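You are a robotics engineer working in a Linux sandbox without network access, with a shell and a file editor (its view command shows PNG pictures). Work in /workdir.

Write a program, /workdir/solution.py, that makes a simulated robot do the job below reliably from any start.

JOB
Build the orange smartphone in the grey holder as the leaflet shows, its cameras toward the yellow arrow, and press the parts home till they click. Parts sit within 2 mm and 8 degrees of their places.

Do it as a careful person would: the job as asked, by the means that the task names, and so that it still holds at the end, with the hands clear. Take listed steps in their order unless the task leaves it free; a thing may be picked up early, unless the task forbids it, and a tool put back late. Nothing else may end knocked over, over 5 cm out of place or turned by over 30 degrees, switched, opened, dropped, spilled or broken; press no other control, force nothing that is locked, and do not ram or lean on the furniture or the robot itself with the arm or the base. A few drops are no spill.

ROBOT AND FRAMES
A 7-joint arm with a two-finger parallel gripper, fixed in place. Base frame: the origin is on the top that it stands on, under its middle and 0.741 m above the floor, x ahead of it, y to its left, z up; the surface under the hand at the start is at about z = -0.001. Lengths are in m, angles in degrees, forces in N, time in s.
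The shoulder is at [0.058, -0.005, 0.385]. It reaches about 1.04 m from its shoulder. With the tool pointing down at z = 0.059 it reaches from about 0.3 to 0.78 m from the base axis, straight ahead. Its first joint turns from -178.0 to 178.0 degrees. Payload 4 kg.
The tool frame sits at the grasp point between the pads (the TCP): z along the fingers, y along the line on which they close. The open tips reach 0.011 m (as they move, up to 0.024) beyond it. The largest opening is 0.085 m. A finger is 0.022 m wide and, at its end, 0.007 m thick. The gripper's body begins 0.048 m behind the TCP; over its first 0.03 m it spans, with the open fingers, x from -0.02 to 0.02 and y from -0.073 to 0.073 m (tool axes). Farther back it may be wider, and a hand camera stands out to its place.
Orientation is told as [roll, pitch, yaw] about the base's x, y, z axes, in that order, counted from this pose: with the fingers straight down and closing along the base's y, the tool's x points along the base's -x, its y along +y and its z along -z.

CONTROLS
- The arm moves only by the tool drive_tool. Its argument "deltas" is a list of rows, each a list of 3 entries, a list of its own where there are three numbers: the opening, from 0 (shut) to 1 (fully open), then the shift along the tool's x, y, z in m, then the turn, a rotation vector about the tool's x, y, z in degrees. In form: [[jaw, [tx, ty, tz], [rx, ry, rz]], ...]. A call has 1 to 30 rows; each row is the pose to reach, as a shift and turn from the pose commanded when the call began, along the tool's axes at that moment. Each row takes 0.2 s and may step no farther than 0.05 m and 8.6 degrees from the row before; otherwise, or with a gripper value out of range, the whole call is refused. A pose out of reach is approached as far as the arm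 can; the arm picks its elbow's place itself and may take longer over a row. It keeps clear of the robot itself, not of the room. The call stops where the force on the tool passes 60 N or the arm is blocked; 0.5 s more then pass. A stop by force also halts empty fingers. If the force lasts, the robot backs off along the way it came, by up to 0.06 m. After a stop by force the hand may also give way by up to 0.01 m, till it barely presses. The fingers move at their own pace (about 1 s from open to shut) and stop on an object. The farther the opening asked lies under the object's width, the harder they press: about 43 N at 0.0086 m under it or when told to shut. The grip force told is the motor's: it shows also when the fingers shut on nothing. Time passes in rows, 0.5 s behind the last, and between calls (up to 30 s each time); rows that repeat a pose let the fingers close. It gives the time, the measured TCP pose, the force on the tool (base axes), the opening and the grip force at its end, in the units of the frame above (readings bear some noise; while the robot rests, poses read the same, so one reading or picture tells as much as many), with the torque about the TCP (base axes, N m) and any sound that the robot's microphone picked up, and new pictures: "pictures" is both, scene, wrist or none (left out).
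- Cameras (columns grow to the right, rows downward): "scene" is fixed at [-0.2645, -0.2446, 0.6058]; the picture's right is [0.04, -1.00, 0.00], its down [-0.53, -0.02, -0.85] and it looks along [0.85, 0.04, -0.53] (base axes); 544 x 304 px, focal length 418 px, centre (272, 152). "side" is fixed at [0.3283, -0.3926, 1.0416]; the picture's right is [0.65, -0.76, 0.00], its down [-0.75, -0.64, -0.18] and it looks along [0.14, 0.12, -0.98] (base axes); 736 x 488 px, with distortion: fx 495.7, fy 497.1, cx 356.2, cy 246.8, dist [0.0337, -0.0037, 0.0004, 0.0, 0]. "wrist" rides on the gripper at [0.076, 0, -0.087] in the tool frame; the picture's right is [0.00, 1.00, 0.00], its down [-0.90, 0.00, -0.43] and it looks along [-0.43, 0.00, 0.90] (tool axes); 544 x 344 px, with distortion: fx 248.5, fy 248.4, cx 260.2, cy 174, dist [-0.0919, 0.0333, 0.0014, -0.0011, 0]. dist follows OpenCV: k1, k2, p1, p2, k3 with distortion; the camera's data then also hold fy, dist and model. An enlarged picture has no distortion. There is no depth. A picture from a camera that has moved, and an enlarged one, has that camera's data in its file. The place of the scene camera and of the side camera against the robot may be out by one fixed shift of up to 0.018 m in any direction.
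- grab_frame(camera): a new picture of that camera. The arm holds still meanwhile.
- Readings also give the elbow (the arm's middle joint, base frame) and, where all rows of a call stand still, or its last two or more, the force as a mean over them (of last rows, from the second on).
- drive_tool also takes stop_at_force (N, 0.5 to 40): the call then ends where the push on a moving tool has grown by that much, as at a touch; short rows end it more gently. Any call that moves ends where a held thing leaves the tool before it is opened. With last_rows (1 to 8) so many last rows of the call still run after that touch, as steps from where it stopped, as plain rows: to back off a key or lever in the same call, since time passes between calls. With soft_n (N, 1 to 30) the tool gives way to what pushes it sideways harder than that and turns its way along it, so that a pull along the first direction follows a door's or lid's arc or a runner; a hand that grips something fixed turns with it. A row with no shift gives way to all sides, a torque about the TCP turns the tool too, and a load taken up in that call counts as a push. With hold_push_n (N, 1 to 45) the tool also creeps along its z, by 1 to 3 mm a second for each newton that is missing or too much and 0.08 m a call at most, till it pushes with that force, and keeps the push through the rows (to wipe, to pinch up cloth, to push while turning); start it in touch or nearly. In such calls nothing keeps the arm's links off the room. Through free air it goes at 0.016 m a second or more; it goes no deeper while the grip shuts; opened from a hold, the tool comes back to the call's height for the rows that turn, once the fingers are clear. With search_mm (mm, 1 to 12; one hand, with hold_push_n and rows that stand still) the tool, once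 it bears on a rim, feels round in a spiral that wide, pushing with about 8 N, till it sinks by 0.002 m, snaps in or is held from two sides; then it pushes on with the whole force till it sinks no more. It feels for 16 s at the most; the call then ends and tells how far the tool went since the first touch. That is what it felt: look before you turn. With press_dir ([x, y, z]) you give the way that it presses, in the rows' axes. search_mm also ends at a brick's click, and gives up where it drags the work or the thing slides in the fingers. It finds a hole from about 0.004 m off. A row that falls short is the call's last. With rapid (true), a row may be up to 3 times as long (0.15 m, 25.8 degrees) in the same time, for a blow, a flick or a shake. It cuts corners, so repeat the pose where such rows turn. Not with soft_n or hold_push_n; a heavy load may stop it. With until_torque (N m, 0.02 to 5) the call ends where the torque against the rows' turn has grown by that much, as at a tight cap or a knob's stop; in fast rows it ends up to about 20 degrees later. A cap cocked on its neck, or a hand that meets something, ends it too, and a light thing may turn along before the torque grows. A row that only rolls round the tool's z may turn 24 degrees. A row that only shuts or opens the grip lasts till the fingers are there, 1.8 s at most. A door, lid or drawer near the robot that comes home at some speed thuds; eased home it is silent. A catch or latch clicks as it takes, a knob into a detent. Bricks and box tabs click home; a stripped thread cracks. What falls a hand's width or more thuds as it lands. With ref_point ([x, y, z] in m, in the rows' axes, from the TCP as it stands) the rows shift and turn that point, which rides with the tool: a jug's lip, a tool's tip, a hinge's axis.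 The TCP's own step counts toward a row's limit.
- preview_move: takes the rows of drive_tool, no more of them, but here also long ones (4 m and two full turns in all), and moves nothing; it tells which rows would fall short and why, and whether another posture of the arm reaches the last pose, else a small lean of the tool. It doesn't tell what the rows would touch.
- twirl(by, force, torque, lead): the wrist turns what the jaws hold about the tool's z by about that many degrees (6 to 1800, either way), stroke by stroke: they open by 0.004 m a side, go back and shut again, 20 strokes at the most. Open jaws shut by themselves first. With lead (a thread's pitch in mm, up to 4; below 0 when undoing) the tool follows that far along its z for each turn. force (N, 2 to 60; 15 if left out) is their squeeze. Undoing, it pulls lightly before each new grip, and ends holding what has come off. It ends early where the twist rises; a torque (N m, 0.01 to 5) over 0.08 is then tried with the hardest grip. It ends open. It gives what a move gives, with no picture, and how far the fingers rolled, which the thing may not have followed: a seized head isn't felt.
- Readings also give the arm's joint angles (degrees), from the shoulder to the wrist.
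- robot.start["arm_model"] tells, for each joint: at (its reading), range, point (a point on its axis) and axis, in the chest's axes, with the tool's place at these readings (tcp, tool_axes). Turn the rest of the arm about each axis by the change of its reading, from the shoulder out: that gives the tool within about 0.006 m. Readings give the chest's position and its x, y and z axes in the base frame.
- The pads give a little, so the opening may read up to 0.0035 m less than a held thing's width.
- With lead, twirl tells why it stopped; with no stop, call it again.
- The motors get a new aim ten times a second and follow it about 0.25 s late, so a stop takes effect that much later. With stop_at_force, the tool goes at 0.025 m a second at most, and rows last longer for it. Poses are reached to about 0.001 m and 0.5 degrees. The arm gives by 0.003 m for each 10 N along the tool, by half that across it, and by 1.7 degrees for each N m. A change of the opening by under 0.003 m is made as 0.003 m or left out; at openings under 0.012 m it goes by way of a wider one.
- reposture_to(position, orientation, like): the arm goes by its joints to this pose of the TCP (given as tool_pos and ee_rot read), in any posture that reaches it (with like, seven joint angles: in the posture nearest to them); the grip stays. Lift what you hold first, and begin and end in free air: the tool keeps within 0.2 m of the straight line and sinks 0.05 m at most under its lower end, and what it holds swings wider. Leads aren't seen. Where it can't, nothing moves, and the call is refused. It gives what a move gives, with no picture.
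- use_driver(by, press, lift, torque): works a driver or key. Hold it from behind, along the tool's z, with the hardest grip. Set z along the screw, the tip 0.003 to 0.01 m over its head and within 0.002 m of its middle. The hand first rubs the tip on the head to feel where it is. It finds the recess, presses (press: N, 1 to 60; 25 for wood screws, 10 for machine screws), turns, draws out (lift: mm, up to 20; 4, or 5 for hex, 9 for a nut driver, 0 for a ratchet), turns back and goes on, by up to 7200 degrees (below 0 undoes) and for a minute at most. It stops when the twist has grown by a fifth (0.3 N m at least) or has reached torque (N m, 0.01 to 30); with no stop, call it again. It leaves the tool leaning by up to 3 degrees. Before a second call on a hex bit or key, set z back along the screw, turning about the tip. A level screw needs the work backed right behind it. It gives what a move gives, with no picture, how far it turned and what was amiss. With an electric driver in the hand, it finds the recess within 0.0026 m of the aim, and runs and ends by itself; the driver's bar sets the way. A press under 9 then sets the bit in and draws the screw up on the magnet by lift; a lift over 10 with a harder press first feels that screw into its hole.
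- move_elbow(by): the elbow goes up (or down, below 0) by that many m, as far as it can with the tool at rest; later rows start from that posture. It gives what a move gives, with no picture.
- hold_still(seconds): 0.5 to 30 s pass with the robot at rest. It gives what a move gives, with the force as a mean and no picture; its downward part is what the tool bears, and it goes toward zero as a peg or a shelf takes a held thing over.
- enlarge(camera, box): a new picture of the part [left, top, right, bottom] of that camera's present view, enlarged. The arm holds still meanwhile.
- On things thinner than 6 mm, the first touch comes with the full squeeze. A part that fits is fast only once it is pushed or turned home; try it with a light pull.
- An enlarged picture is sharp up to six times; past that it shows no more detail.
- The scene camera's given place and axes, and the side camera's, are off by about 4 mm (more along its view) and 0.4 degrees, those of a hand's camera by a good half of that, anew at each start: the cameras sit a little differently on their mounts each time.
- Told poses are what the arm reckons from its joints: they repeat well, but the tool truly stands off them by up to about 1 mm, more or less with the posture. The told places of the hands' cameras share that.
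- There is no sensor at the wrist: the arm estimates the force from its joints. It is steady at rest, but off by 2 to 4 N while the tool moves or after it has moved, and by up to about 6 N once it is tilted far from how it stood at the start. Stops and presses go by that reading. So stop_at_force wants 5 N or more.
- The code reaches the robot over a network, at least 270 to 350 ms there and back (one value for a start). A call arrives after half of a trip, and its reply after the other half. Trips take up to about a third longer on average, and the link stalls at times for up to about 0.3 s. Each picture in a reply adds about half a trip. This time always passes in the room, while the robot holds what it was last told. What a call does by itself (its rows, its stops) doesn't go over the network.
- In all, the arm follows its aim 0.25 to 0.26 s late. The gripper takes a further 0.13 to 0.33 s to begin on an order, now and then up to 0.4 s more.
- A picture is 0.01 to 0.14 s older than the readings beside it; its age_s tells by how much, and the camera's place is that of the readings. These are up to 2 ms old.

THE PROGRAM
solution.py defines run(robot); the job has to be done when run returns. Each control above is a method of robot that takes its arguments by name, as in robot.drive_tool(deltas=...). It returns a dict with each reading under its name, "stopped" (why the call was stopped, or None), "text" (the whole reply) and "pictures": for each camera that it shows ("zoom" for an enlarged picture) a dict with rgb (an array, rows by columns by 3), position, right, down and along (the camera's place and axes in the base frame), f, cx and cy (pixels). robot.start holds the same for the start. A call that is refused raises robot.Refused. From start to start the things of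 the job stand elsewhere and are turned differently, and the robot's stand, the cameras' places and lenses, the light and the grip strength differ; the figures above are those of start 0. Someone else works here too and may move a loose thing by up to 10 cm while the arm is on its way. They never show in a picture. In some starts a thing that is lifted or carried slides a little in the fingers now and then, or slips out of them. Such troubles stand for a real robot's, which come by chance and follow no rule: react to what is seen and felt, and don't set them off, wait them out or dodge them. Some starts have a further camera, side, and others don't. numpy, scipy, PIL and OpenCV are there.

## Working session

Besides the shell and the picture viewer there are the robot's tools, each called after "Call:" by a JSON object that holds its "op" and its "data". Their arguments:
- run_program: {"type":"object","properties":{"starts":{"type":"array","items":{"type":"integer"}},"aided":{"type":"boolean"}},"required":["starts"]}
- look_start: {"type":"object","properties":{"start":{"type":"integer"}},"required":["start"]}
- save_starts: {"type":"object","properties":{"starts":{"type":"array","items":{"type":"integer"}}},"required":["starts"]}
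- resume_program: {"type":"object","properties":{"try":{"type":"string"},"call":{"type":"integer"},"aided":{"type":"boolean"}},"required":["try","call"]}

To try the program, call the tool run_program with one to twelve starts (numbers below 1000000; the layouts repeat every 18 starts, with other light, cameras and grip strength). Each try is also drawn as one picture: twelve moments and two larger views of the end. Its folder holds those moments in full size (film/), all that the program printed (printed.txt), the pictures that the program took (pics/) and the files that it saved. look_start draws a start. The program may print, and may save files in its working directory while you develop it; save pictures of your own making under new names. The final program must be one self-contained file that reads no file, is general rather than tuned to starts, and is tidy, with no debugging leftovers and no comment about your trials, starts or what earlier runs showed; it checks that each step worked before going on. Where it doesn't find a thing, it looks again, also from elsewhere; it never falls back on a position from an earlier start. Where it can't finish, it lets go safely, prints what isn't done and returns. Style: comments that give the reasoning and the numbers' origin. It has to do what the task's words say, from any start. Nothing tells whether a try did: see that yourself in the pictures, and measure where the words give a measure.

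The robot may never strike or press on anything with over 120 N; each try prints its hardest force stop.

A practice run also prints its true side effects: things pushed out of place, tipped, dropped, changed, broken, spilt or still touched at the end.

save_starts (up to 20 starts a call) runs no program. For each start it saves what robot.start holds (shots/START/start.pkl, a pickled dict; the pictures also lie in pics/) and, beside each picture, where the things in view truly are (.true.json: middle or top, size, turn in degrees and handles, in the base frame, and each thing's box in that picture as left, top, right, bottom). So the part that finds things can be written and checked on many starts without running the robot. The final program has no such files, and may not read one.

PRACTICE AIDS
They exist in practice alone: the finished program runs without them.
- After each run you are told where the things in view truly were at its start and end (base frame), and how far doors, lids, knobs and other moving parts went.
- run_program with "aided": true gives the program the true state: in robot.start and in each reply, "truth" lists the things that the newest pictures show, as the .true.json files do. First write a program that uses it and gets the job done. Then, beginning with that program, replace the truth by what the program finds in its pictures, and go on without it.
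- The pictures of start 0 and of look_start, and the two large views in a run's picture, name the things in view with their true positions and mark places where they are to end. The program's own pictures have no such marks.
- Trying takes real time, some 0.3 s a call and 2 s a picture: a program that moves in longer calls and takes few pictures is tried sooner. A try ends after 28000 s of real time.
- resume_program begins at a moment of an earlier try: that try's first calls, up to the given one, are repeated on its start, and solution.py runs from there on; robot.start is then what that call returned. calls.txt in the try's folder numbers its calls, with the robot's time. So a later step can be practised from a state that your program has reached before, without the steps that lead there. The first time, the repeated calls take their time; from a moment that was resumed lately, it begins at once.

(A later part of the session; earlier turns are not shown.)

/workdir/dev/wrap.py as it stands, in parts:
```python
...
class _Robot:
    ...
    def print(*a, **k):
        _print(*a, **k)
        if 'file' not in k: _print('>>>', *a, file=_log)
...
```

```bash
cd /workdir && cat src/6_job.py
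```

```text
# ------------------------------------------------------------------- the job

PLAY = 2.5  # between a part and each open pad
BITE = 3.1  # with less of a part's side between them, the chamfered tips ride up over it
LEANS = sorted([*range(-20, 20, 4), *range(20, 61, 5)], key=abs)  # the camera is on the high side above 0


class Grip:
    """A way to hold a part.

    The hand is turned by `yaw`, shifted along the pads and leant about the line on which they
    close. The tips' lowest corner is `foot` above the part's underside.
    """

    def __init__(self, width, yaw, shift, lean, foot, side=BITE):
        self.width, self.yaw, self.shift, self.lean, self.foot = width, yaw, shift, lean, foot
        slope, tip = np.sin(np.radians(abs(lean))), fingertip(width)
        # Leaning pads meet the part only near their low corner; that stretch is centred.
        middle = np.sign(lean) * max(PAD - (side - foot) / max(2 * slope, 1e-6), 0) * np.cos(np.radians(lean))
        self.T = level(yaw=yaw) @ pose((shift - middle, 0, foot + PAD * slope), (0, lean, 0)) @ DOWN @ level(z=-tip)
        # The fingers' outline as (distance from the pad, height above the tip), from gripping to open.
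        play = PLAY * (width > 0)
        outline = [(0.5, 0.9), (1.4, 0), (2.6, 0), (3.8, 0)] + [
            (u + play, h) for u, h in ((3.8, 0), (5.4, 1.6), (7, 3.2), (10, 10), (17, 25))]
        self.points = carry(self.T, [(x, s * (width / 2 + u), tip - h) for u, h in outline for s in (1, -1)
                                     for x in np.linspace(-PAD - 0.8, PAD + 0.8, 12)])


@dataclass
class Hold:
    """A part in the hand, and what is to become of it."""
    part: Model
    grip: Grip
    turn: np.ndarray = None  # its turn in its seat; None if it has to be laid aside first
    tip: float = 0.0  # how far it is to be tipped over as it is laid aside
    T: np.ndarray = None  # its pose in the tool's axes


class Job:
    def __init__(self, robot):
        self.arm = Arm(robot)
        self.bench = Bench(robot, self.arm)
        self.at = self.bench.at
        self.hold, self.built = None, []
        self.tried = []  # the hand's poses in grips that failed

    def seat(self, step):
        return self.at[step.base] @ step.seat

    def travel(self, goal):
        self.arm.travel(goal, self.bench.table + CARRY)

    def above(self, T):
        return raised(T, max(self.bench.table + CARRY - T[2, 3], 12))

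    def reaches(self, T):
        return min(self.arm.leeway(T), self.arm.leeway(self.above(T))) > 4 and abs(self.arm.twist(T)) < 168

    def feel(self, T, doubt):
        """Touches down with the shut fingers on a surface within `doubt` of the tips' pose T; returns its height."""
        arm = self.arm
        arm.jaw = 0
        goal = raised(T @ DOWN, fingertip(0) + doubt + 2)
        self.travel(goal) if apart(arm.T, goal) > 70 or tilt_of(inv(arm.T) @ goal) > 3 or abs(
            yaw_of(inv(arm.T) @ goal)) > 10 else arm.move(goal)
        if not arm.touch(2 * doubt + 8):
            raise Trouble("there is nothing under the fingers")
        return arm.T[2, 3] - fingertip(0)

    def prepare(self):
        """Finds the work, the true place of the hand's camera, and the holder's height."""
        arm, bench = self.arm, self.bench
        bench.find_holder()
        bench.survey({step.part: [step.part] for step in STEPS}, self.at[HOLDER][:3, 3], 0.85)
        if FRAME not in self.at:
            bench.search(FRAME)
        # The shut fingers stand out against the frame, and show where the camera sits on the hand.
        self.travel(arm.within_reach(arm.upright(*self.at[FRAME][:2, 3], bench.table + CARRY)))
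        sides = np.array([[0, 0, 1, PAD], [1, 0, 0, 0], [0, 1, 0, 3.6], [0, 0, 0, 1.0]])
        view = arm.look(carry(arm.T @ sides, FINGERS.corners(8)))
        view.boxes = []
        sightings = spot(view, FINGERS, arm.T @ sides, 8, 0, (4, 4, 4, 0.01, 0.01, 0.01))
        if not sightings:
            raise Trouble("the camera does not make out the fingers")
        arm.mount = pose(sides[:3, 3] - (inv(arm.T) @ sightings[0].T)[:3, 3]) @ arm.mount
        # The fingers are too small to tell the camera's distance well. The frame tells it, once it is touched.
        bench.examine(FRAME)
        height = self.feel(level(*carry(self.at[FRAME], (0, 0, FLOOR)), yaw_of(arm.T)), 4) - FLOOR
        arm.rise(12)
        bench.examine(FRAME)
        ray = sides[:3, 3] - arm.mount[:3, 3]
        arm.mount = pose(ray / ray[2] * (self.at[FRAME][2, 3] - height)) @ arm.mount
        bench.table = self.feel(arm.upright(*carry(self.at[HOLDER], (0, 0, BED))) @ DOWN, 12) - BED
        self.at[HOLDER][2, 3] = bench.table
        arm.move(arm.within_reach(raised(arm.T, 110) @ level(-30)))
        sightings = spot(arm.look(), HOLDER, self.at[HOLDER], 20, 10, FLAT)
        if not sightings or sightings[0].score < 0.4:
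            raise Trouble("the holder is not where it seemed")
        self.at[HOLDER] = flattened(sightings[0].T)

    def grips(self, part, leans):
        """The ways to take a part as it lies, each with the first of `leans` that works, and their costs."""
        arm, bench, T, shape = self.arm, self.bench, self.at[part], self.bench.shape(part)
        side = shape.faces[0].z + 0.3
        for yaw, share, deep in itertools.product((0, 90, 180, 270), (0, -0.5, 0.5, -1, 1), (True, False)):
            length, width = shape.size[::-1] if yaw % 180 else shape.size
            shift = share * max(length / 2 - shape.faces[0].r - PAD, PAD - length / 2, 5.5)
            foot = min(side - BITE, 0.3) if deep else side - BITE
            for lean in leans if width < OPEN - 10 and (deep or foot > 0.5) else ():
                grip = Grip(width, yaw, shift, lean, foot, side)
                hand = T @ grip.T
                if lean and (not deep or abs(shift) > length / 2 - 3) or not self.reaches(hand):
                    continue
                doubts = bench.doubts(hand)
                if doubts < 7 and bench.overlap(carry(hand, HULL), part) < -4:
                    failed = sum(apart(hand, P) < 3 and abs(yaw_of(inv(hand) @ P)) < 20 for P in self.tried)
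                    yield grip, (0.3 * abs(share) + abs(shift) / 40 + abs(lean - leans[0]) / 8 + 0.3 * (not deep)
                                 + 0.4 * doubts + 3 * np.clip(bench.overlap(carry(T, grip.points), part), 0, 9)
                                 + 2 * failed + min(abs(arm.twist(hand) - arm.twist(arm.T)), 90) / 200)
                    break

    def plan(self, step):
        """The best way to take a part, or None if it is out of reach as it lies."""
        part, bench, options = step.part, self.bench, []
        T, shape = self.at[part], bench.shape(part)
        for grip, cost in self.grips(part, LEANS):
            options.append((cost + 8, Hold(part, grip)))
            for k in range(part.folds or 4) if shape is part and abs(grip.lean) <= 12 else ():
                turn = level(yaw=360 * k / (part.folds or 4))
                there = raised(self.seat(step), max(step.proud, min(step.mouth, 1.4)) + 0.4) @ turn
                if self.reaches(there @ grip.T):
                    drop = max(bench.overlap(carry(there, grip.points), part), 0)
                    swing = abs(self.arm.twist(there @ grip.T) - self.arm.twist(T @ grip.T))
                    options.append((cost + 1.5 * drop + 0.4 * bench.doubts(there @ grip.T) + swing / 600,
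                                    Hold(part, grip, turn)))
        # A part that is not face up is taken by a hand that leans one way, and let go leaning the other way.
        for grip, cost in self.grips(part, (66, 60)) if shape is not part else ():
            if shape is part.overturned[0]:
                options.append((cost - grip.shift / 5, Hold(part, grip, tip=grip.lean + 44)))
            elif grip.yaw % 180:
                options.append((cost, Hold(part, grip, tip=90)))
        return min(options, key=lambda option: option[0])[1] if options else None

    def swing(self, part):
        """Draws the near end of a far part round, so that a leaning hand can take it by its sides."""
        arm, T = self.arm, flattened(self.at[part])
        if part.size[0] > part.size[1]:
            T = T @ level(yaw=90)
        width, length = sorted(part.size)
        across, along, _ = np.sign(carry(inv(T), arm.shoulder))
        start = carry(T, (-across * (width / 2 + 16), along * (length / 2 - 0.12 * length), 0))
        poses = (level(*start, arm.heading(level(*start) @ DOWN)) @ Grip(0, 0, 0, lean, 8, 8).T for lean in LEANS)
        goal = next((P for P in poses if self.reaches(P)), None)
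        if goal is None:
            raise Trouble(f"the {part.name} is out of reach")
        arm.jaw = 0
        self.travel(self.above(goal))
        before = self.at[part]
        self.bench.examine(part)
        if apart(before, self.at[part]) < 3:
            arm.move(goal)
            arm.touch(16)
            arm.rise(2.5)
            arm.drive(line(arm.T, level(*T[:2, 0] * across * (14 + 0.3 * length)) @ arm.T, 4))
            arm.move(self.above(arm.T))
            self.at[part] = self.at[part] @ pose(self.at[part][:3, :3].T @ T[:3, 0] * across * 0.12 * length)
            self.bench.examine(part)

    def pick(self, step):
        arm, bench, part = self.arm, self.bench, step.part
        if part not in self.at:
            bench.search(part)
        view = None
        for _ in range(8):
            hold = self.plan(step)
            if hold is None:
                self.swing(part)
                view = None
                continue
            grip = hold.grip
            arm.jaw = grip.width + 2 * PLAY
            if view and arm.is_at(self.above(self.at[part] @ grip.T), 16):
                break
            arm.jaw = min(grip.width + 30, OPEN)  # out of the camera's way
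            self.travel(self.above(self.at[part] @ grip.T))
            view = bench.examine(part)
        else:
            raise Trouble(f"there is no way to take the {part.name}")
        T, shape = self.at[part], bench.shape(part)
        lift = bench.overlap(carry(T, grip.points), part)
        arm.follow([P for ends in ((arm.T, raised(T @ grip.T, max(lift, 0) + shape.height + 8)),) for P in line(*ends)]
                   + [raised(T @ grip.T, max(lift, 0) + z) for z in (shape.height + 6, shape.height + 3, 4)])
        # The camera is vague about heights, so the open fingers feel for the ground beside the part.
        heights = [T[2, 3] + bench.overlap(carry(T, shape.corners(0.5)[::2]), part)]
        if lift < -STAND - 2:
            if not arm.touch(STAND + 14):
                raise Trouble(f"there is no ground beside the {part.name}")
            ground = carry(arm.T, [(x, y * (arm.opening / 2 + 2.6), fingertip(arm.opening))
                                   for x in (-PAD, PAD) for y in (-1, 1)])[:, 2]
            ground = min(ground.mean(), ground.min() + 0.2)
            heights = [ground, ground + STAND - 3.0 * (part is NARROW_BRACKET)]  # its legs hang over its stand
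        height = min(heights, key=lambda z: abs(z - T[2, 3]))
        if tilt_of(T) < 0.5 and abs(height - T[2, 3]) < (2.5 if shape is part else 6):
            guess = level(*view.ground(view.pixels(T[:3, 3]), height), yaw_of(T))
            T = self.at[part] = flattened(fit(shape, [view], guess, FLAT)[0])
        else:
            hold.turn = None  # how it would sit in the hand is too uncertain: it is laid flat first
        points = carry(T, grip.points)
        lift = ground - points[:, 2].min() + 0.1 if len(heights) > 1 else bench.overlap(points, part) + 0.2
        arm.settle(raised(T @ grip.T, max(lift, 0)), carry(inv(grip.T), shape.corners()), 0.45)
        hold.T, self.hold = inv(arm.T) @ T, hold
        arm.grip(grip.width + 1.5)
        arm.grip(grip.width - 3)
        if abs(arm.opening - grip.width + 0.2) > 1.3:
            self.tried.append(arm.T)
            raise Trouble(f"the fingers missed the {part.name}")
        del self.at[part]
        if height > heights[0]:
            bench.stands.append(shape.box(raised(T, ground + STAND - height - shape.height), -0.5))
        arm.drive([raised(arm.T, 2), raised(arm.T, 5)] + line(raised(arm.T, 5), self.above(arm.T), 10))

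    def check_hold(self, view):
        """Measures how the part sits in the hand. The pads centre it, but it may slide along them."""
        arm, hold = self.arm, self.hold
        for sighting in spot(view, hold.part, arm.T @ hold.T, 5, 3, (2, 2, 0.01, 0.5, 0.5, 2)):
            T = inv(arm.T) @ sighting.T
            if sighting.score > 0.45 and abs(T[1, 3]) < 1 and arm.opening > hold.grip.width - 2:
                hold.T = T
                return
        raise Trouble(f"the {hold.part.name} does not sit in the fingers")

    def let_go(self):
        arm, hold = self.arm, self.hold
        self.at[hold.part], self.hold = arm.T @ hold.T, None
        arm.grip(hold.grip.width + 2 * PLAY - 1)
        arm.rise(self.bench.shape(hold.part).height + 8)

    def lay_aside(self):
        """Lays the held part on bare table, where the hand can take it from any side."""
        arm, bench, hold = self.arm, self.bench, self.hold
        tipped = pose(turn=(0, -hold.tip, 0)) @ level(yaw=-hold.grip.yaw)
        lowest = carry(tipped, np.vstack([bench.shape(hold.part).corners(), hold.grip.points]))[:, 2].min()
        options = []
        for x, y, _ in bench.free_places(norm(hold.part.size) / 2 + (10 if hold.part.size.max() > 80 else 22)):
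            upright = arm.upright(x, y, bench.table + 25)
            for twist in range(-135, 136, 45) if arm.leeway(upright) > 25 else ():
                T = level(x, y, bench.table - lowest, yaw_of(upright) + twist) @ tipped @ inv(hold.T)
                if self.reaches(T):
                    options.append((apart(T, arm.T) + 2 * abs(arm.twist(T) - arm.twist(arm.T)), T))
        if not options:
            raise Trouble(f"there is no room to lay the {hold.part.name} down")
        options = sorted(options, key=lambda option: option[0])[:400]
        self.travel(raised(min(options, key=lambda option: option[0] + 80 * bench.doubts(option[1]))[1], 6))
        arm.touch(16)
        self.let_go()
        if hold.tip:
            self.at[hold.part] = level(*self.at[hold.part][:2, 3], bench.table)
            arm.jaw = 0
            self.travel(arm.upright(*self.at[hold.part][:2, 3], bench.table + CARRY, arm.twist(arm.T)) @ level(-20))
            bench.examine(hold.part)

    def locate(self, base, view):
        """Measures the thing that a part goes onto, and with it all that is built on it."""
        boxes = view.boxes
        view.boxes = boxes + [step.part.box(self.at[step.part], 0.6) for step in STEPS
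                              if step.part in self.at and step.part is not base and step.base in (base, MAIN_BOARD)]
        T, share = fit(base, [view], self.at[base], (1, 1, 0.01, 0.05, 0.05, 1), 1.2)
        view.boxes = boxes
        if share < 0.3 and base is not HOLDER:  # which is screwed down
            raise Trouble(f"the {base.name} is not where it was")
        self.at[base] = flattened(T)
        for step in self.built:
            if step.part not in (base, FRAME):
                self.at[step.part] = self.seat(step)

    def place(self, step):
        arm, hold, part = self.arm, self.hold, step.part

        def aim():
            there = raised(self.seat(step), step.mouth + 0.45) @ hold.turn
            fingers = carry(there @ inv(hold.T) @ inv(hold.grip.T), hold.grip.points)
            return raised(there, max(self.bench.overlap(fingers, part) + 0.35, 0))

        hidden = part is COVER  # it hides the frame, which is therefore measured from beside it
        self.travel(arm.within_reach(raised(aim(), 7) @ inv(hold.T) @ level(0, 75 * hidden, -20 * hidden)))
        if hidden:
            view = arm.look(carry(self.at[step.base], step.base.corners(3)))
            view.boxes.append(part.box(arm.T @ hold.T, 1))
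            self.locate(step.base, view)
            arm.move(raised(aim(), 7) @ inv(hold.T))
        for k in range(5):
            view = arm.look(carry(aim(), part.corners(14 if step.base is not HOLDER else 24)))
            self.check_hold(view)
            if not hidden:
                view.boxes.append(part.box(arm.T @ hold.T, 1))
                self.locate(step.base, view)
            miss = carry(aim(), part.corners()) - carry(arm.T @ hold.T, part.corners())
            if k and norm(miss.mean(0)[:2]) < 0.17 + 0.04 * k:
                break
            arm.settle(aim() @ inv(hold.T), carry(hold.T, part.corners()), 0.14, aim()[:3, :3] @ step.entry)
        if step.mouth > 2:
            arm.touch(step.mouth + 5)
        self.let_go()

    def inspect(self, step, height):
        """Looks at a part from almost straight above; returns its pose against its seat."""
        arm, part = self.arm, step.part
        seat = self.seat(step)
        arm.jaw = 0
        arm.move(arm.within_reach(self.above(level(*seat[:3, 3], yaw_of(arm.T)) @ DOWN @ level(-45))))
        view = arm.look(carry(seat, part.corners(14 if step.base is not HOLDER else 24)))
        sightings = spot(view, part, raised(seat, height), 10, 25, FLAT)
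        if not sightings or sightings[0].score < 0.45:
            self.bench.lose(part, seat)
            raise Trouble(f"the {part.name} is not at its seat")
        self.at[part] = sightings[0].T
        if part is not COVER:
            self.locate(step.base, view)
        return inv(self.seat(step)) @ self.at[part]

    def press(self, step):
        """Presses a part home with the shut fingers; returns whether it is home."""
        arm, part = self.arm, step.part
        seat = self.seat(step)
        top = FLOOR if part is FRAME else part.height
        grips = [Grip(0, yaw, shift, 0, top) for yaw in (0, 90, 180, 270) for shift in (0, -3.5, 3.5, -7, 7)]
        grip = min((g for g in grips if self.reaches(seat @ g.T)), key=lambda g: (
            5 * max(self.bench.overlap(carry(seat, g.points), part) + 0.5, 0) + abs(g.shift) / 20
            + abs(arm.twist(seat @ g.T) - arm.twist(arm.T)) / 200))
        goal, clicks = raised(seat @ grip.T @ DOWN, step.proud - fingertip(0)), arm.clicks
        proud = self.feel(goal, 3) - seat[2, 3] - top
        start = arm.T
        if part is FRAME and abs(proud) < 1:
            self.at[FRAME][2, 3] = seat[2, 3] + proud
        for _ in range(9):
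            if arm.clicks > clicks or arm.force[2] > (44 if step.proud or proud > 0.6 else 12):
                break
            # The joints give so that the tips drift sideways as they press; each step takes that back.
            drift = start[:2, 3] - arm.T[:2, 3] + arm.force[:2] / 8
            arm.drive([level(*drift, -3) @ arm.T], rest=1)
        arm.rise(arm.force[2] / 1.75 + 8)
        return arm.clicks > clicks or proud < 0.6

    def fit_part(self, step):
        self.pick(step)
        if self.hold.turn is None:
            self.lay_aside()
            return False
        self.place(step)
        miss = self.inspect(step, step.proud)
        if norm(miss[:2, 3]) > 1.0 or not self.press(step):
            return False
        z = self.at[step.part][2, 3]
        miss = self.inspect(step, 0)
        if step.part is FRAME:
            self.at[FRAME][2, 3] = z
        return norm(miss[:2, 3]) < 1.2

    def recover(self):
        arm, hold = self.arm, self.hold
        if hold and hold.part in self.at:
            self.hold = None
            arm.grip(hold.grip.width + 2 * PLAY)
        elif hold and (arm.opening < arm.jaw + 1.2 or "left the tool" in str(arm.stopped)):
            self.hold = None
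            self.bench.lose(hold.part, arm.T @ hold.T)
        arm.move(arm.within_reach(self.above(arm.T)))
        if self.hold:
            self.lay_aside()

    def build(self):
        for step in [s for s in STEPS if s not in self.built]:
            for _ in range(14):
                try:
                    if self.fit_part(step):
                        self.built.append(step)
                        break
                except Trouble as trouble:
                    print(f"{trouble}; trying again")
                    self.recover()
            else:
                raise Trouble(f"the {step.part.name} does not go in")


def run(robot):
    job = Job(robot)
    job.prepare()
    job.build()
    job.arm.move(job.arm.within_reach(raised(job.arm.T, 120)))
```

```bash
cd /workdir && cat dev/build.sh dev/l.sh dev/v.sh dev/s.py; ls dev; cat dev/tail.py 2>/dev/null
```

```text
#!/bin/bash
# build.sh final | dev [extra.py]
cd /workdir
if [ "$1" = final ]; then cat src/*.py > solution.py; else cat src/*.py $2 dev/wrap.py > solution.py; fi
python3 -m py_compile solution.py && wc -l solution.py
#!/bin/bash
# l.sh [run] [from to] : log of the run, compact
r=$(ls -d /workdir/runs/${1}* | tail -1); sed -e 's/<run//g' -e 's/<<module>//' -e 's/, / /g' -e 's/  */ /g' -e 's/^\([0-9]*\) drive</\1 /' -e 's/np.float64(\([^)]*\))/\1/g' -e 's/<fit_part//; s/<_fp2//; s/<build//; s/<_look2//; s/<g / /; s/: the force on the tool changed b//' -e "s/'//g" $r/log.txt | awk -v a=${2:-0} -v b=${3:-99999} '/^[0-9]+ /{n=$1} n+0>=a && n+0<=b' | cut -c1-190
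#!/bin/bash
# v.sh run cols scale n...
rm -f /tmp/m.png; r=$(ls -d /workdir/runs/${1}* | tail -1); c=$2; s=$3; shift 3
python3 - "$r" $c $s "$@" <<'P'
import sys,os,pickle,cv2,numpy as np
sys.path.insert(0,'/workdir/dev'); from mont import mont
r=sys.argv[1]; ims=[]
for n in sys.argv[4:]:
    f=f'{r}/v/{n}.jpg'
    if os.path.exists(f): ims.append(cv2.imread(f))
    else:
        im=np.ascontiguousarray(pickle.load(open(f'{r}/v/{n.strip("r")}.pkl','rb'))['rgb'][...,::-1]); cv2.putText(im,n,(4,18),0,.6,(255,0,255),2); ims.append(im)
mont(ims,int(sys.argv[2]),'/tmp/m.png',float(sys.argv[3]))
P
#!/usr/bin/env python3
# summary of runs: s.py 022 [-q]
import sys,glob,re
for r in sorted(glob.glob(f'/workdir/runs/{sys.argv[1]}*')):
    out=[r.split('/')[-1]]; lastF=0
    for l in open(r+'/log.txt'):
        l=re.sub(r'np.float64\(([^)]*)\)',r'\1',l.strip())
        if m:=re.match(r'# RES ====== (.*) call (\d+)',l): out.append(f'{m[2]} {m[1][:9]}:')
        elif m:=re.match(r"# RES plan .*'yaw', (\S+), 'shift', (\S+), 'lean', (\S+), 'foot (\S+)', 'turn', (\S+), 'doubts', (\d+)",l):
            out[-1]=re.sub(r' \(y[^)]*\)$','',out[-1])+f' (y{m[1]}'+(f' s{float(m[2]):.0f}' if float(m[2]) else '')+(f' L{m[3]}' if m[3]!='0' else '')+(' aside' if m[5]=='None' else ' aside'+m[5] if 'tip' in m[5] else '')+(f' d{m[6]}' if m[6]!='0' else '')+')'
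        elif m:=re.match(r'# RES inspect .*\[(.*)\]',l): v=eval(m[1]); out[-1]+=f' [{v[0]:.1f} {v[1]:.1f} {v[3]:.0f}]'.replace('0.','.')
        elif m:=re.match(r'# RES feel .* off (\S+)',l): out[-1]+=f' z{float(m[1]):.1f}'
        elif m:=re.match(r'# RES survey (\d+) missing (.*) cpu',l): out[-1]+=f' SURVEY@{m[1]}{m[2]}'
        elif l.startswith('>>>'): out[-1]+=' !'+l[4:70].replace('; trying again','').replace('the ','')
        elif m:=re.search(r"^\d+ drive<(\w+).*F \[\S+ \S+ (\S+)\].*'heard': '([^']*)'",l): out[-1]+=f' {m[3]}@{float(m[2]):.0f}'+('' if m[1]=='press' else '/'+m[1])
    if '-q' in sys.argv: out=[o for k,o in enumerate(out) if k==0 or '!' in o or 'aside' in o or (k+1<len(out) and out[k+1].split(':')[0].split(' ',1)[1]==o.split(':')[0].split(' ',1)[1])]
    print('\n'.join(out))
base.py
build.sh
cfg.json
e1.py
e2.py
e3.py
e4.py
l.sh
load.py
masks.py
mont.py
s.py
sub.py
sv.py
v.sh
vis.py
wrap.py
x0.py
x1.py
x2.py
x3.py
x4.py
x5.py
x6.py
x7.py
x8.py
x9.py
```

```bash
cd /workdir && cat dev/wrap.py; python3 dev/s.py 023
```

```text
# ---- DEV WRAPPER
import pickle, sys, time, traceback, os
np.set_printoptions(precision=2, suppress=True, linewidth=200)
_log = open('log.txt', 'w', buffering=1); _N = [0]; TRUTH = {}
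def show(T): return str(np.r_[T[:3, 3], yaw_of(T), tilt_of(T)].round(2).tolist())
def dbg(*a): print('   #', *a, file=_log)
class _Robot:
    def __init__(s, r):
        s._r = r; s.start = r.start; s.Refused = r.Refused
        for t in r.start.get('truth') or []: TRUTH[t['name']] = t
    def __getattr__(s, n):
        def call(**k):
            _N[0] += 1
            who = '<'.join(f.name for f in traceback.extract_stack()[::-1][1:5])
            try: r = getattr(s._r, n)(**k)
            except s.Refused as e: print(_N[0], n, who, 'REFUSED', e, file=_log); raise
            for t in r.get('truth') or []: TRUTH[t['name']] = t
            o = {a: b for a, b in k.items() if a not in ('deltas', 'camera', 'position', 'orientation', 'like')}
            if 'tool_pos' in r:
                extra = {a: b for a, b in r.items() if a not in s.start and a not in ('truth', 'pictures') and 'mean' not in a and 'joints allow' not in a and 'stopped' not in a}
                odd = [l for l in r['text'].split('\n') if l.split(':')[0] not in r and not l.startswith('stopped')]
                if odd: extra['TEXT'] = odd
                print(_N[0], who, len(k.get('deltas', [])), o or '', 't', r['time'], (np.array(r['tool_pos']) * 1000).round(1).tolist(), r['ee_rot'], 'F', r['contact_force'], 'o', round(r['opening'] * 1000, 1), r['gripper_force'],
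                      np.round(r['joint angles']).astype(int).tolist() if 'travel' in who else '', (r['stopped'] or '')[11:50], extra or '', file=_log)
            else: print(_N[0], who, o, file=_log)
            return r
        return call
os.makedirs('v', exist_ok=True)
_look = Arm.look
def _look2(s, *a, **k):
    v = _look(s, *a, **k); v.n = _N[0]; v.tool = s.T
    d = dict(v.__dict__); d['rgb'] = np.clip(v.rgb + .5, 0, 255).astype(np.uint8); pickle.dump(d, open(f'v/{v.n}.pkl', 'wb'))
    return v
Arm.look = _look2
def draw(v, model, T):
    if not hasattr(v, 'im'): v.im = np.ascontiguousarray(np.clip(v.rgb[..., ::-1], 0, 255).astype(np.uint8))
    P = carry(T, edges_of(model, T, v.T[:3, 3])[0])
    for p in v.pixels(P)[v.shows(P)]: cv2.circle(v.im, tuple(int(round(x * 16)) for x in p), 10, (0, 255, 255), -1, cv2.LINE_AA, 4)
    cv2.putText(v.im, str(getattr(v, 'n', 0)), (4, 18), 0, .6, (255, 0, 255), 2); cv2.imwrite(f'v/{getattr(v, "n", 0)}.jpg', v.im)
_fit = fit
def fit(model, views, T, *a, **k):
    R, share = _fit(model, views, T, *a, **k)
    who = traceback.extract_stack()[-2].name
    if who != 'spot':
        dbg('fit', who, model.name, [getattr(v, 'n', 0) for v in views], show(R), 'd', (inv(T) @ R)[:3, 3], turn_of(inv(T) @ R), 'share %.2f' % share)
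        for v in views: draw(v, model, R)
    return R, share
_spot = spot
def spot(view, model, *a, **k):
    t = time.process_time(); S = _spot(view, model, *a, **k)
    if S and S[0].score > .25: dbg('spot', model.name, getattr(view, 'n', 0), [(round(float(s.score), 2), show(s.T)) for s in S[:2]], '%.1fs' % (time.process_time() - t)); draw(view, model, S[0].T)
    return S
def _wrap(cls, name, after):
    f = getattr(cls, name)
    def g(s, *a, **k):
        r = f(s, *a, **k); after(s, r, *a); return r
    setattr(cls, name, g)
_wrap(Job, 'plan', lambda s, h, step: dbg('RES plan', step.part.name, ([step.part] + step.part.overturned).index(s.bench.shape(step.part)), show(s.at[step.part]), h and ('w', h.grip.width, 'yaw', round(yaw_of(h.grip.T)), 'shift', h.grip.shift, 'lean', h.grip.lean, 'foot %.1f' % h.grip.foot, 'turn', (f'tip{h.tip}' if h.tip else None) if h.turn is None else round(yaw_of(h.turn)), 'doubts', int(s.bench.doubts(s.at[step.part] @ h.grip.T)))))
_wrap(Job, 'inspect', lambda s, m, step, h: dbg('RES inspect', _N[0], step.part.name, show(m)))
_wrap(Job, 'feel', lambda s, z, T, d: dbg('RES feel', _N[0], 'z %.2f off %.2f' % (z, z - T[2, 3])))
_wrap(Job, 'check_hold', lambda s, r, v: dbg('RES hold', v.n, (s.hold.grip.T @ s.hold.T)[:3, 3], turn_of(s.hold.grip.T @ s.hold.T), 'o %.1f' % s.arm.opening))
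_wrap(Bench, 'survey', lambda s, r, *a: dbg('RES survey', _N[0], 'missing', [x.part.name for x in STEPS if x.part not in s.at], 'cpu %.0f' % time.process_time()))
MODELS = {m.name: m for m in [HOLDER] + [x.part for x in STEPS]}
_fp = Job.fit_part
def _fp2(s, step):
    os.makedirs('state', exist_ok=True)
    pickle.dump(dict(at={m.name: T for m, T in s.at.items()}, built=[STEPS.index(x) for x in s.built], table=s.bench.table, mount=s.arm.mount, jaw=s.arm.jaw, stands=s.bench.stands, n=_N[0],
                     start=_START[0], over=[({k: x for k, x in v.__dict__.items() if k not in ('rgb', 'im')}, a, b) for v, a, b in s.bench.overviews]), open(f'state/{_N[0]}.pkl', 'wb'))
    dbg('RES ======', step.part.name, 'call', _N[0], 'real %.0f' % (time.time() - _T0))
    if os.path.exists('/workdir/STOP') or step.part.name == CFG.get('stop'): raise SystemExit('stop')
    _TRIES[step] = _TRIES.get(step, 0) + 1
    if _TRIES[step] > CFG.get('tries', 99): raise SystemExit('tries')
    return _fp(s, step)
_TRIES = {}
Job.fit_part = _fp2
_START = [None]; _T0 = time.time()
import json
CFG = json.load(open('/workdir/dev/cfg.json'))
_prep = Job.prepare
def _prep2(s):
    if not _STATE: return _prep(s)
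    d = _STATE[0]; s.arm.read(_STATE[1]); s.arm.mount, s.arm.jaw, s.bench.table = d['mount'], d['jaw'], d['table']; s.bench.stands = d.get('stands', [])
    s.at.update({MODELS[k]: T for k, T in d['at'].items()}); s.built = [STEPS[k] for k in d['built']]
    for vd, a, b in d['over']:
        v = View.__new__(View); v.__dict__ = vd; s.bench.overviews.append((v, a, b))
Job.prepare = _prep2
_STATE = []
_run0 = run
def _run(robot):
    if 'arm_model' not in robot.start:
        d = pickle.load(open(CFG['state'], 'rb')); _STATE[:] = d, robot.start; robot.start = d['start']; _N[0] = d['n']
    _START[0] = robot.start
    if CFG.get('only'): STEPS[:] = [x for x in STEPS if any(k in x.part.name for k in CFG['only'])]
    _run0(robot)
def run(robot):
    t = time.time()
    global print
    _print = print
    def print(*a, **k):
        _print(*a, **k)
        if 'file' not in k: _print('>>>', *a, file=_log)
    try: _run(_Robot(robot))
    except BaseException: print(traceback.format_exc()[-100:]); dbg(traceback.format_exc())
    print('calls', _N[0], 'real %.0f cpu %.0f' % (time.time() - t, time.process_time()))
import builtins; print = builtins.print
023_start13 SURVEY@43[] z0.7 z-4.9
55 frame: (y-90) [-.5 .2 0] z0.1 [-.5 .4 0]
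98 headphone: (y-90 d3) [.0 .1 -0] z-0.2 [.3 -.2 0]
130 earpiece: (y-90) [.3 .2 -0] z-0.3 [.3 -.3 -0]
160 front cam: (y-90 s6) [.3 -.1 1] z-0.5 snap@7 [.2 .3 0]
199 rear came: (y180 s6 d1) [-.3 -.0 1] z-0.5 snap@13 [-.3 .0 1]
261 vibration: (y-90) [-.3 .4 0] z-0.5 [-.2 .2 -0]
293 memory ca: (y-90) !arm stopped: stopped in row 3: held thing left tool; t
320 memory ca: SURVEY@336[] (y90 aside) !fingers missed memory card reader
352 memory ca: (y90 s-5 aside) !fingers missed memory card reader
361 memory ca: (y90 s5 aside) !fingers missed memory card reader
370 memory ca: (y0 aside) !fingers missed memory card reader
383 memory ca: (y0 s3 aside) !fingers missed memory card reader
392 memory ca: (y0 aside) !fingers missed memory card reader
404 memory ca: !it('tries') !calls 404 real 762 cpu 90
023_start3 SURVEY@42[] z0.8 z2.6
55 frame: (y-90) [-1.1 .7 0]
84 frame: (y-90)
99 frame: (y-90) !arm stopped: stopped in row 4: held thing left tool; t
125 frame: SURVEY@169[] (y-90 s44 L66 aside'tip110' d3) !arm stopped: stopped in row 26: arm was blocked (hand on s
172 frame: (y-90 s44 L66 aside'tip110' d3) !arm stopped: stopped in row 4: arm was blocked; comman
174 frame: (y-90 s44 L66 aside'tip110' d3) !arm stopped: stopped in row 5: arm was blocked (hand on so
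176 frame: (y-90 s44 L66 aside'tip110' d3) !arm stopped: stopped in row 5: arm was blocked (hand on so
178 frame: !it('tries') !calls 178 real 333 cpu 60
023_start7 SURVEY@45[] z-0.9 z-4.8
57 frame: (y-90) [-.3 .7 0] z0.4 [-.2 .5 0]
110 headphone: (y180) [.3 .1 1] z-0.4 [.2 .1 1]
137 earpiece: (y180) [-.0 -.0 0] z-0.4 [-.2 -.3 0]
179 front cam: (y180 s-6) !frame is not where it was
202 front cam: (y180 s-6) !frame is not where it was
221 front cam: (y180 s-6) !frame is not where it was
239 front cam: (y180 s-6) !frame is not where it was
256 front cam: (y180 s-6) !frame is not where it was
274 front cam: (y180 s-6) !frame is not where it was
310 front cam: (y180 s-6) !frame is not where it was
328 front cam: !it('tries') !calls 328 real 668 cpu 71
```

View /workdir/leaflet.png

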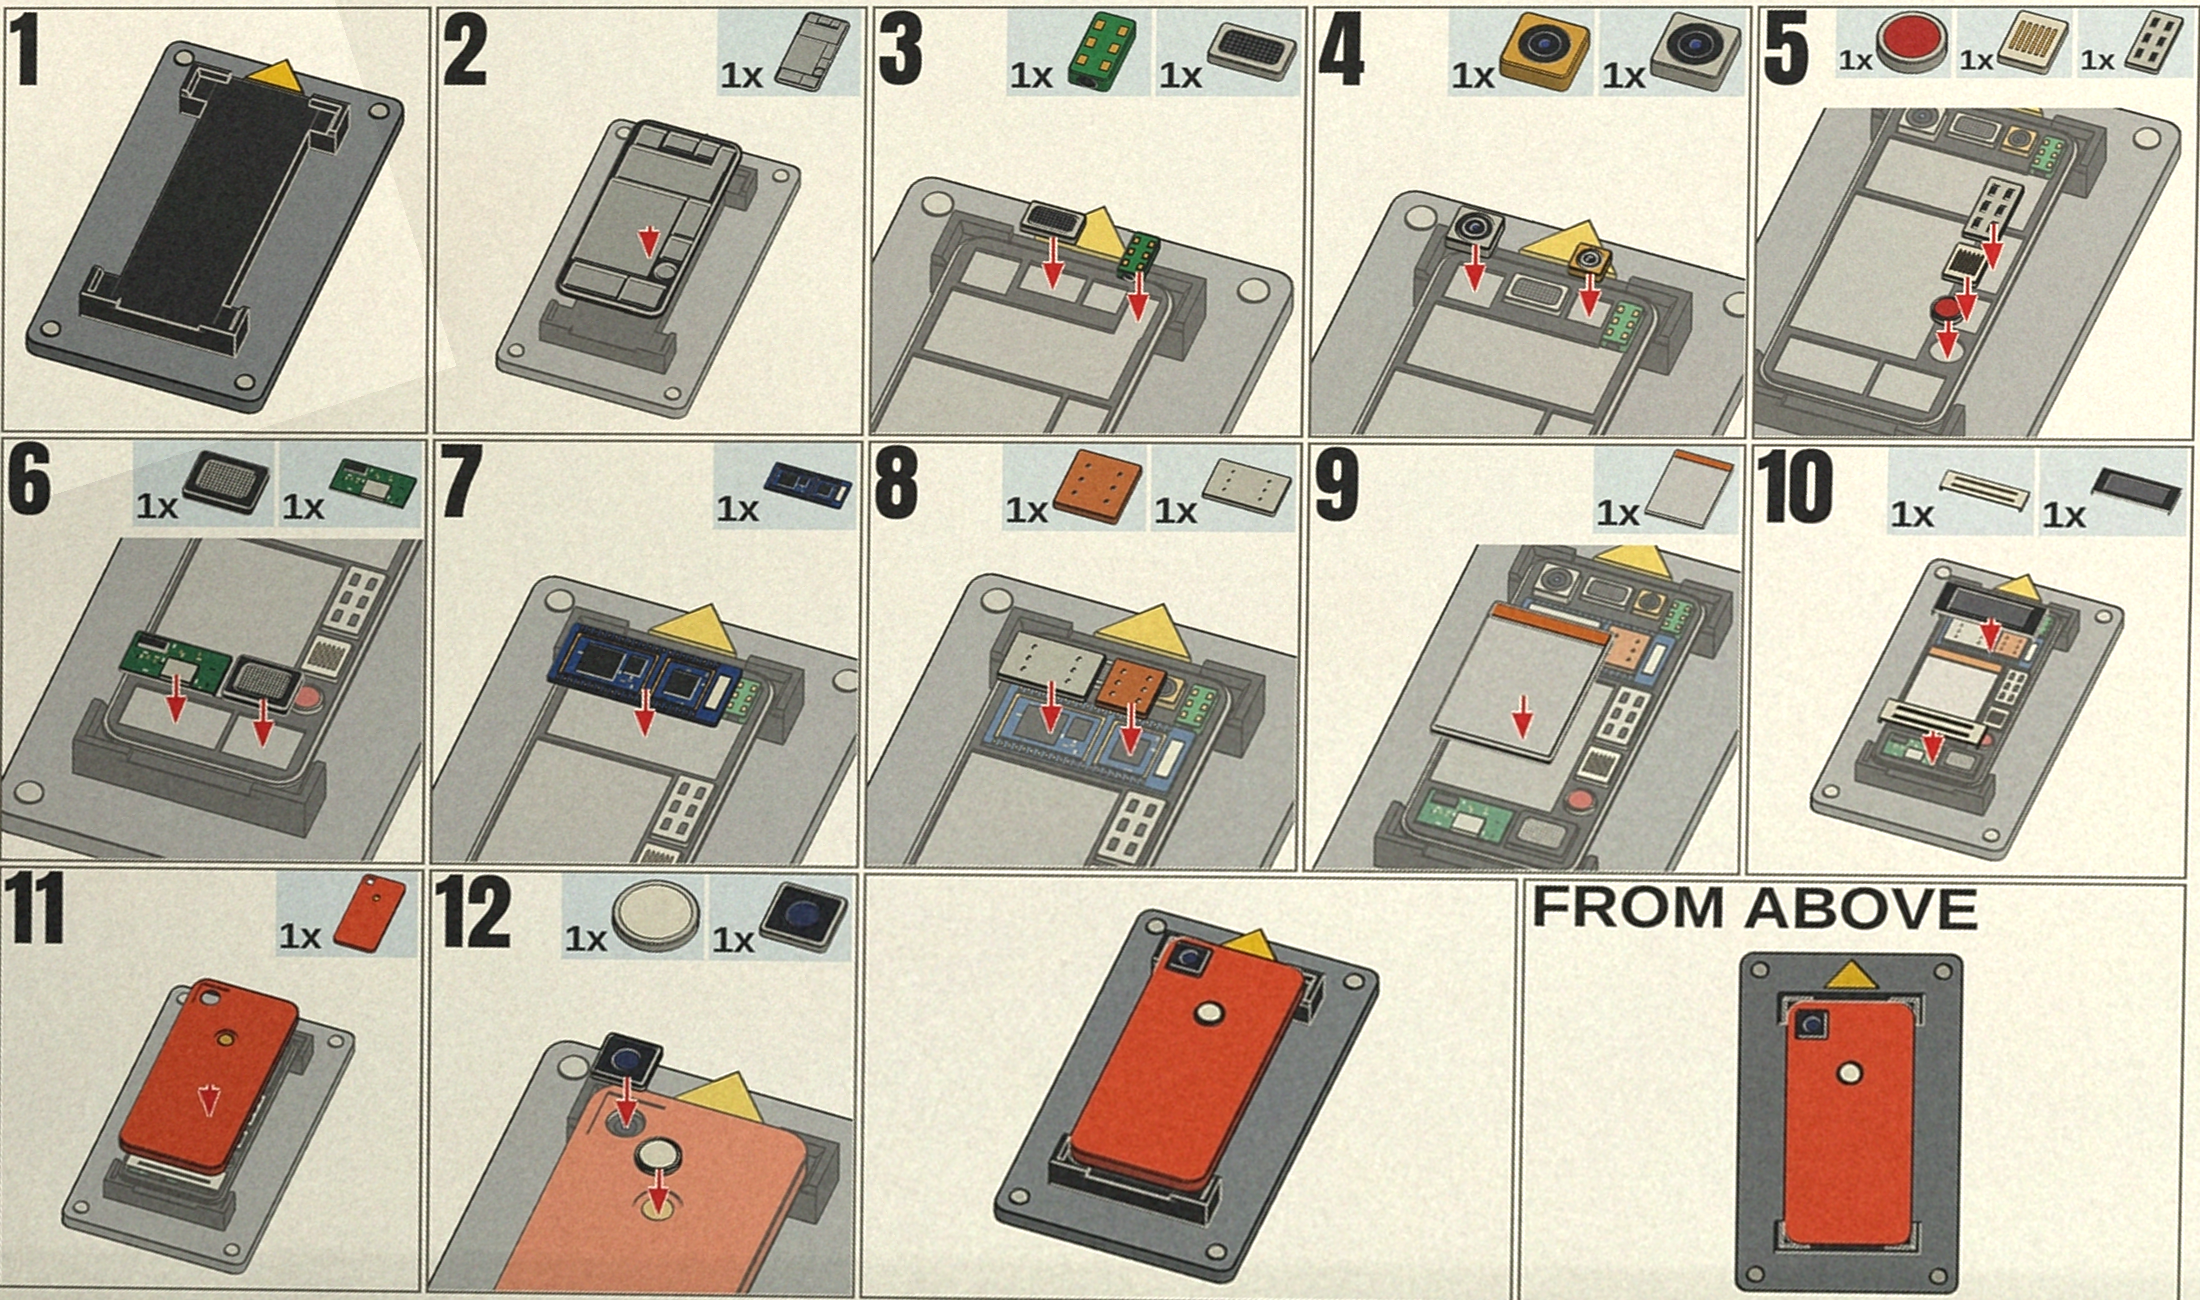

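```bash
cd /workdir && dev/l.sh 023_start7 179 202
```

```text
179 look<inspect {box: [194 74 325 156]}
 # spot earpiece 179 [(0.99 [626.2 -149.25 18.76 -44.25 0.06])] 0.1s
 # fit locate frame [179] [590.91 -188.4 16.36 -44.46 0.01] d [-0.07 -0.17 -0. ] [ 0. -0.01 0.13] share 0.80
 # RES inspect 179 earpiece [-0.23 -0.34 -0.0 0.2 0.06]
 # RES ====== front camera call 179 real 352
 # RES plan front camera 0 [494.63 42.78 -6.46 125.89 0.0] (w 9.0 yaw 180 shift -6.5 lean 0 foot 0.9 turn 180 doubts 0)
180 follow<travel<travel 15 t 382.1 [491.5 48.6 68.4] [0.0 -0.1 -54.2] F [0.6 0.6 1.2] o 38.9 0.0 [-5 50 -17 109 31 26 92] 
181 look<examine<pick {box: [213 151 303 209]}
 # spot front camera 181 [(0.94 [494.49 42.86 3.03 125.46 0.1])] 0.1s
 # spot front camera 181 [(0.94 [494.46 42.9 3.1 125.48 0.14])] 0.1s
 # fit examine front camera [181] [494.48 42.89 3.08 127.23 0.0] d [ 0.03 -0.01 0.05] [0. 0. 1.76] share 0.99
 # RES plan front camera 0 [494.48 42.89 3.08 127.23 0.0] (w 9.0 yaw 180 shift -6.5 lean 0 foot 0.9 turn 180 doubts 0)
182 follow<pick 7 t 385.6 [490.1 47.7 31.8] [-0.2 0.1 -52.8] F [0.0 -1.2 2.1] o 14.0 0.1 
183 touch<pick 22 {stop_at_force: 6.0} t 389.7 [490.2 47.9 20.0] [-0.3 0.1 -52.8] F [-0.5 -1.1 1.6] o 14.0 0.1 row 17 
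 # fit pick front camera [181] [494.54 42.81 2.92 128.52 0.01] d [-0.01 -0. 0. ] [-0. 0.01 1.29] share 0.96
184 settle<pick 8 t 392.1 [490.4 48.0 28.4] [-0.2 0.1 -52.8] F [0.2 0.2 2.0] o 14.0 0.0 
185 settle<pick 6 t 394.1 [490.5 47.9 27.4] [-0.2 0.1 -52.8] F [0.1 0.6 1.7] o 14.0 0.1 
186 settle<pick 6 t 396.1 [490.6 48.0 28.0] [-0.2 0.1 -52.8] F [0.1 -0.4 0.8] o 14.0 0.1 
187 grip<pick 1 t 397.5 [490.6 48.0 28.0] [-0.2 0.1 -52.8] F [0.2 -0.5 1.0] o 10.8 0.0 
188 grip<pick 1 t 398.9 [490.6 48.0 28.0] [-0.2 0.1 -52.8] F [0.1 -0.4 0.9] o 9.2 28.3 
189 pick 9 t 401.5 [491.0 48.2 67.0] [-0.2 0.1 -52.8] F [0.7 -0.5 0.4] o 9.2 28.6 
190 follow<travel<travel 14 t 405.1 [631.9 -154.5 65.7] [0.1 0.1 -45.7] F [-0.5 -0.3 1.0] o 9.2 28.3 [-29 64 -28 73 33 51 128] 
191 follow<move<travel 4 t 406.6 [632.0 -154.0 52.8] [-0.3 0.3 -45.7] F [0.1 -0.5 1.4] o 9.2 28.9 [-28 66 -27 72 33 51 128] 
192 look<place {box: [211 185 306 245]}
 # spot front camera 192 [(0.93 [636.6 -158.75 27.7 135.53 0.13])] 0.0s
 # RES hold 192 [-0.25 -0.1 -0.08] [-0.17 0.29 1.23] o 9.2
 # fit locate frame [192] [590.78 -188.54 16.36 -44.65 0.0] d [-0. -0.19 -0. ] [-0. 0. -0.19] share 0.40
193 settle<place 9 t 409.7 [632.1 -155.2 46.3] [-0.3 0.3 -45.7] F [-0.5 -0.5 1.0] o 9.2 28.6 
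194 settle<place 9 t 412.2 [632.1 -154.2 45.4] [-0.3 0.3 -45.7] F [0.7 0.5 1.3] o 9.2 28.7 
195 settle<place 9 t 414.8 [631.9 -154.5 45.7] [-0.3 0.3 -45.7] F [-0.5 -0.4 0.7] o 9.2 28.4 
196 look<place {box: [210 192 308 254]}
 # spot front camera 196 [(0.93 [636.51 -159.25 20.6 135.77 0.22])] 0.0s
 # RES hold 196 [-0.25 -0.12 -0.08] [-0.16 0.47 1.46] o 9.2
 # fit locate frame [196] [590.78 -188.54 16.36 -44.65 0.0] d [-0. 0. 0.] [0. 0. 0.] share 0.00
>>> the frame is not where it was; trying again
197 follow<move<recover 4 t 416.8 [632.0 -154.2 67.7] [-0.3 0.3 -45.7] F [-0.1 -0.1 0.5] o 9.2 28.5 
198 follow<travel<travel 11 t 421.0 [476.3 -155.2 66.9] [-0.1 0.4 -67.7] F [0.3 -0.4 1.8] o 9.2 28.4 [-33 51 -19 106 32 28 105] 
199 follow<move<travel 5 t 422.8 [475.5 -155.0 22.5] [-0.1 0.4 -67.7] F [-0.2 -0.1 1.1] o 9.2 28.1 [-31 56 -15 106 34 23 103] 
200 touch<lay_aside<recover 17 {stop_at_force: 6.0} t 425.6 [475.6 -155.4 16.7] [-0.1 0.4 -67.7] F [0.8 -0.1 2.6] o 9.2 29.2 row 10 
201 grip<let_go<lay_aside 1 t 427.0 [475.6 -155.5 16.7] [-0.1 0.4 -67.7] F [0.8 0.1 2.2] o 12.9 0.0 
202 rise<let_go<lay_aside 5 t 428.7 [475.6 -155.2 28.5] [-0.1 0.4 -67.7] F [1.0 -0.4 0.1] o 12.9 0.1 
 # RES ====== front camera call 202 real 403
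 # RES plan front camera 0 [478.16 -161.46 -8.41 113.77 0.09] (w 9.0 yaw 180 shift -6.5 lean 0 foot 0.3 turn 180 doubts 0)
```

```bash
cd /workdir && dev/v.sh 023_start7 2 0.8 179 192 196 181; python3 -c "
import pickle; d=pickle.load(open('runs/023_start7/v/196.pkl','rb')); print(d['rgb'].shape,d['f'])"
```

```text
(346, 544, 3) 1362.5
```

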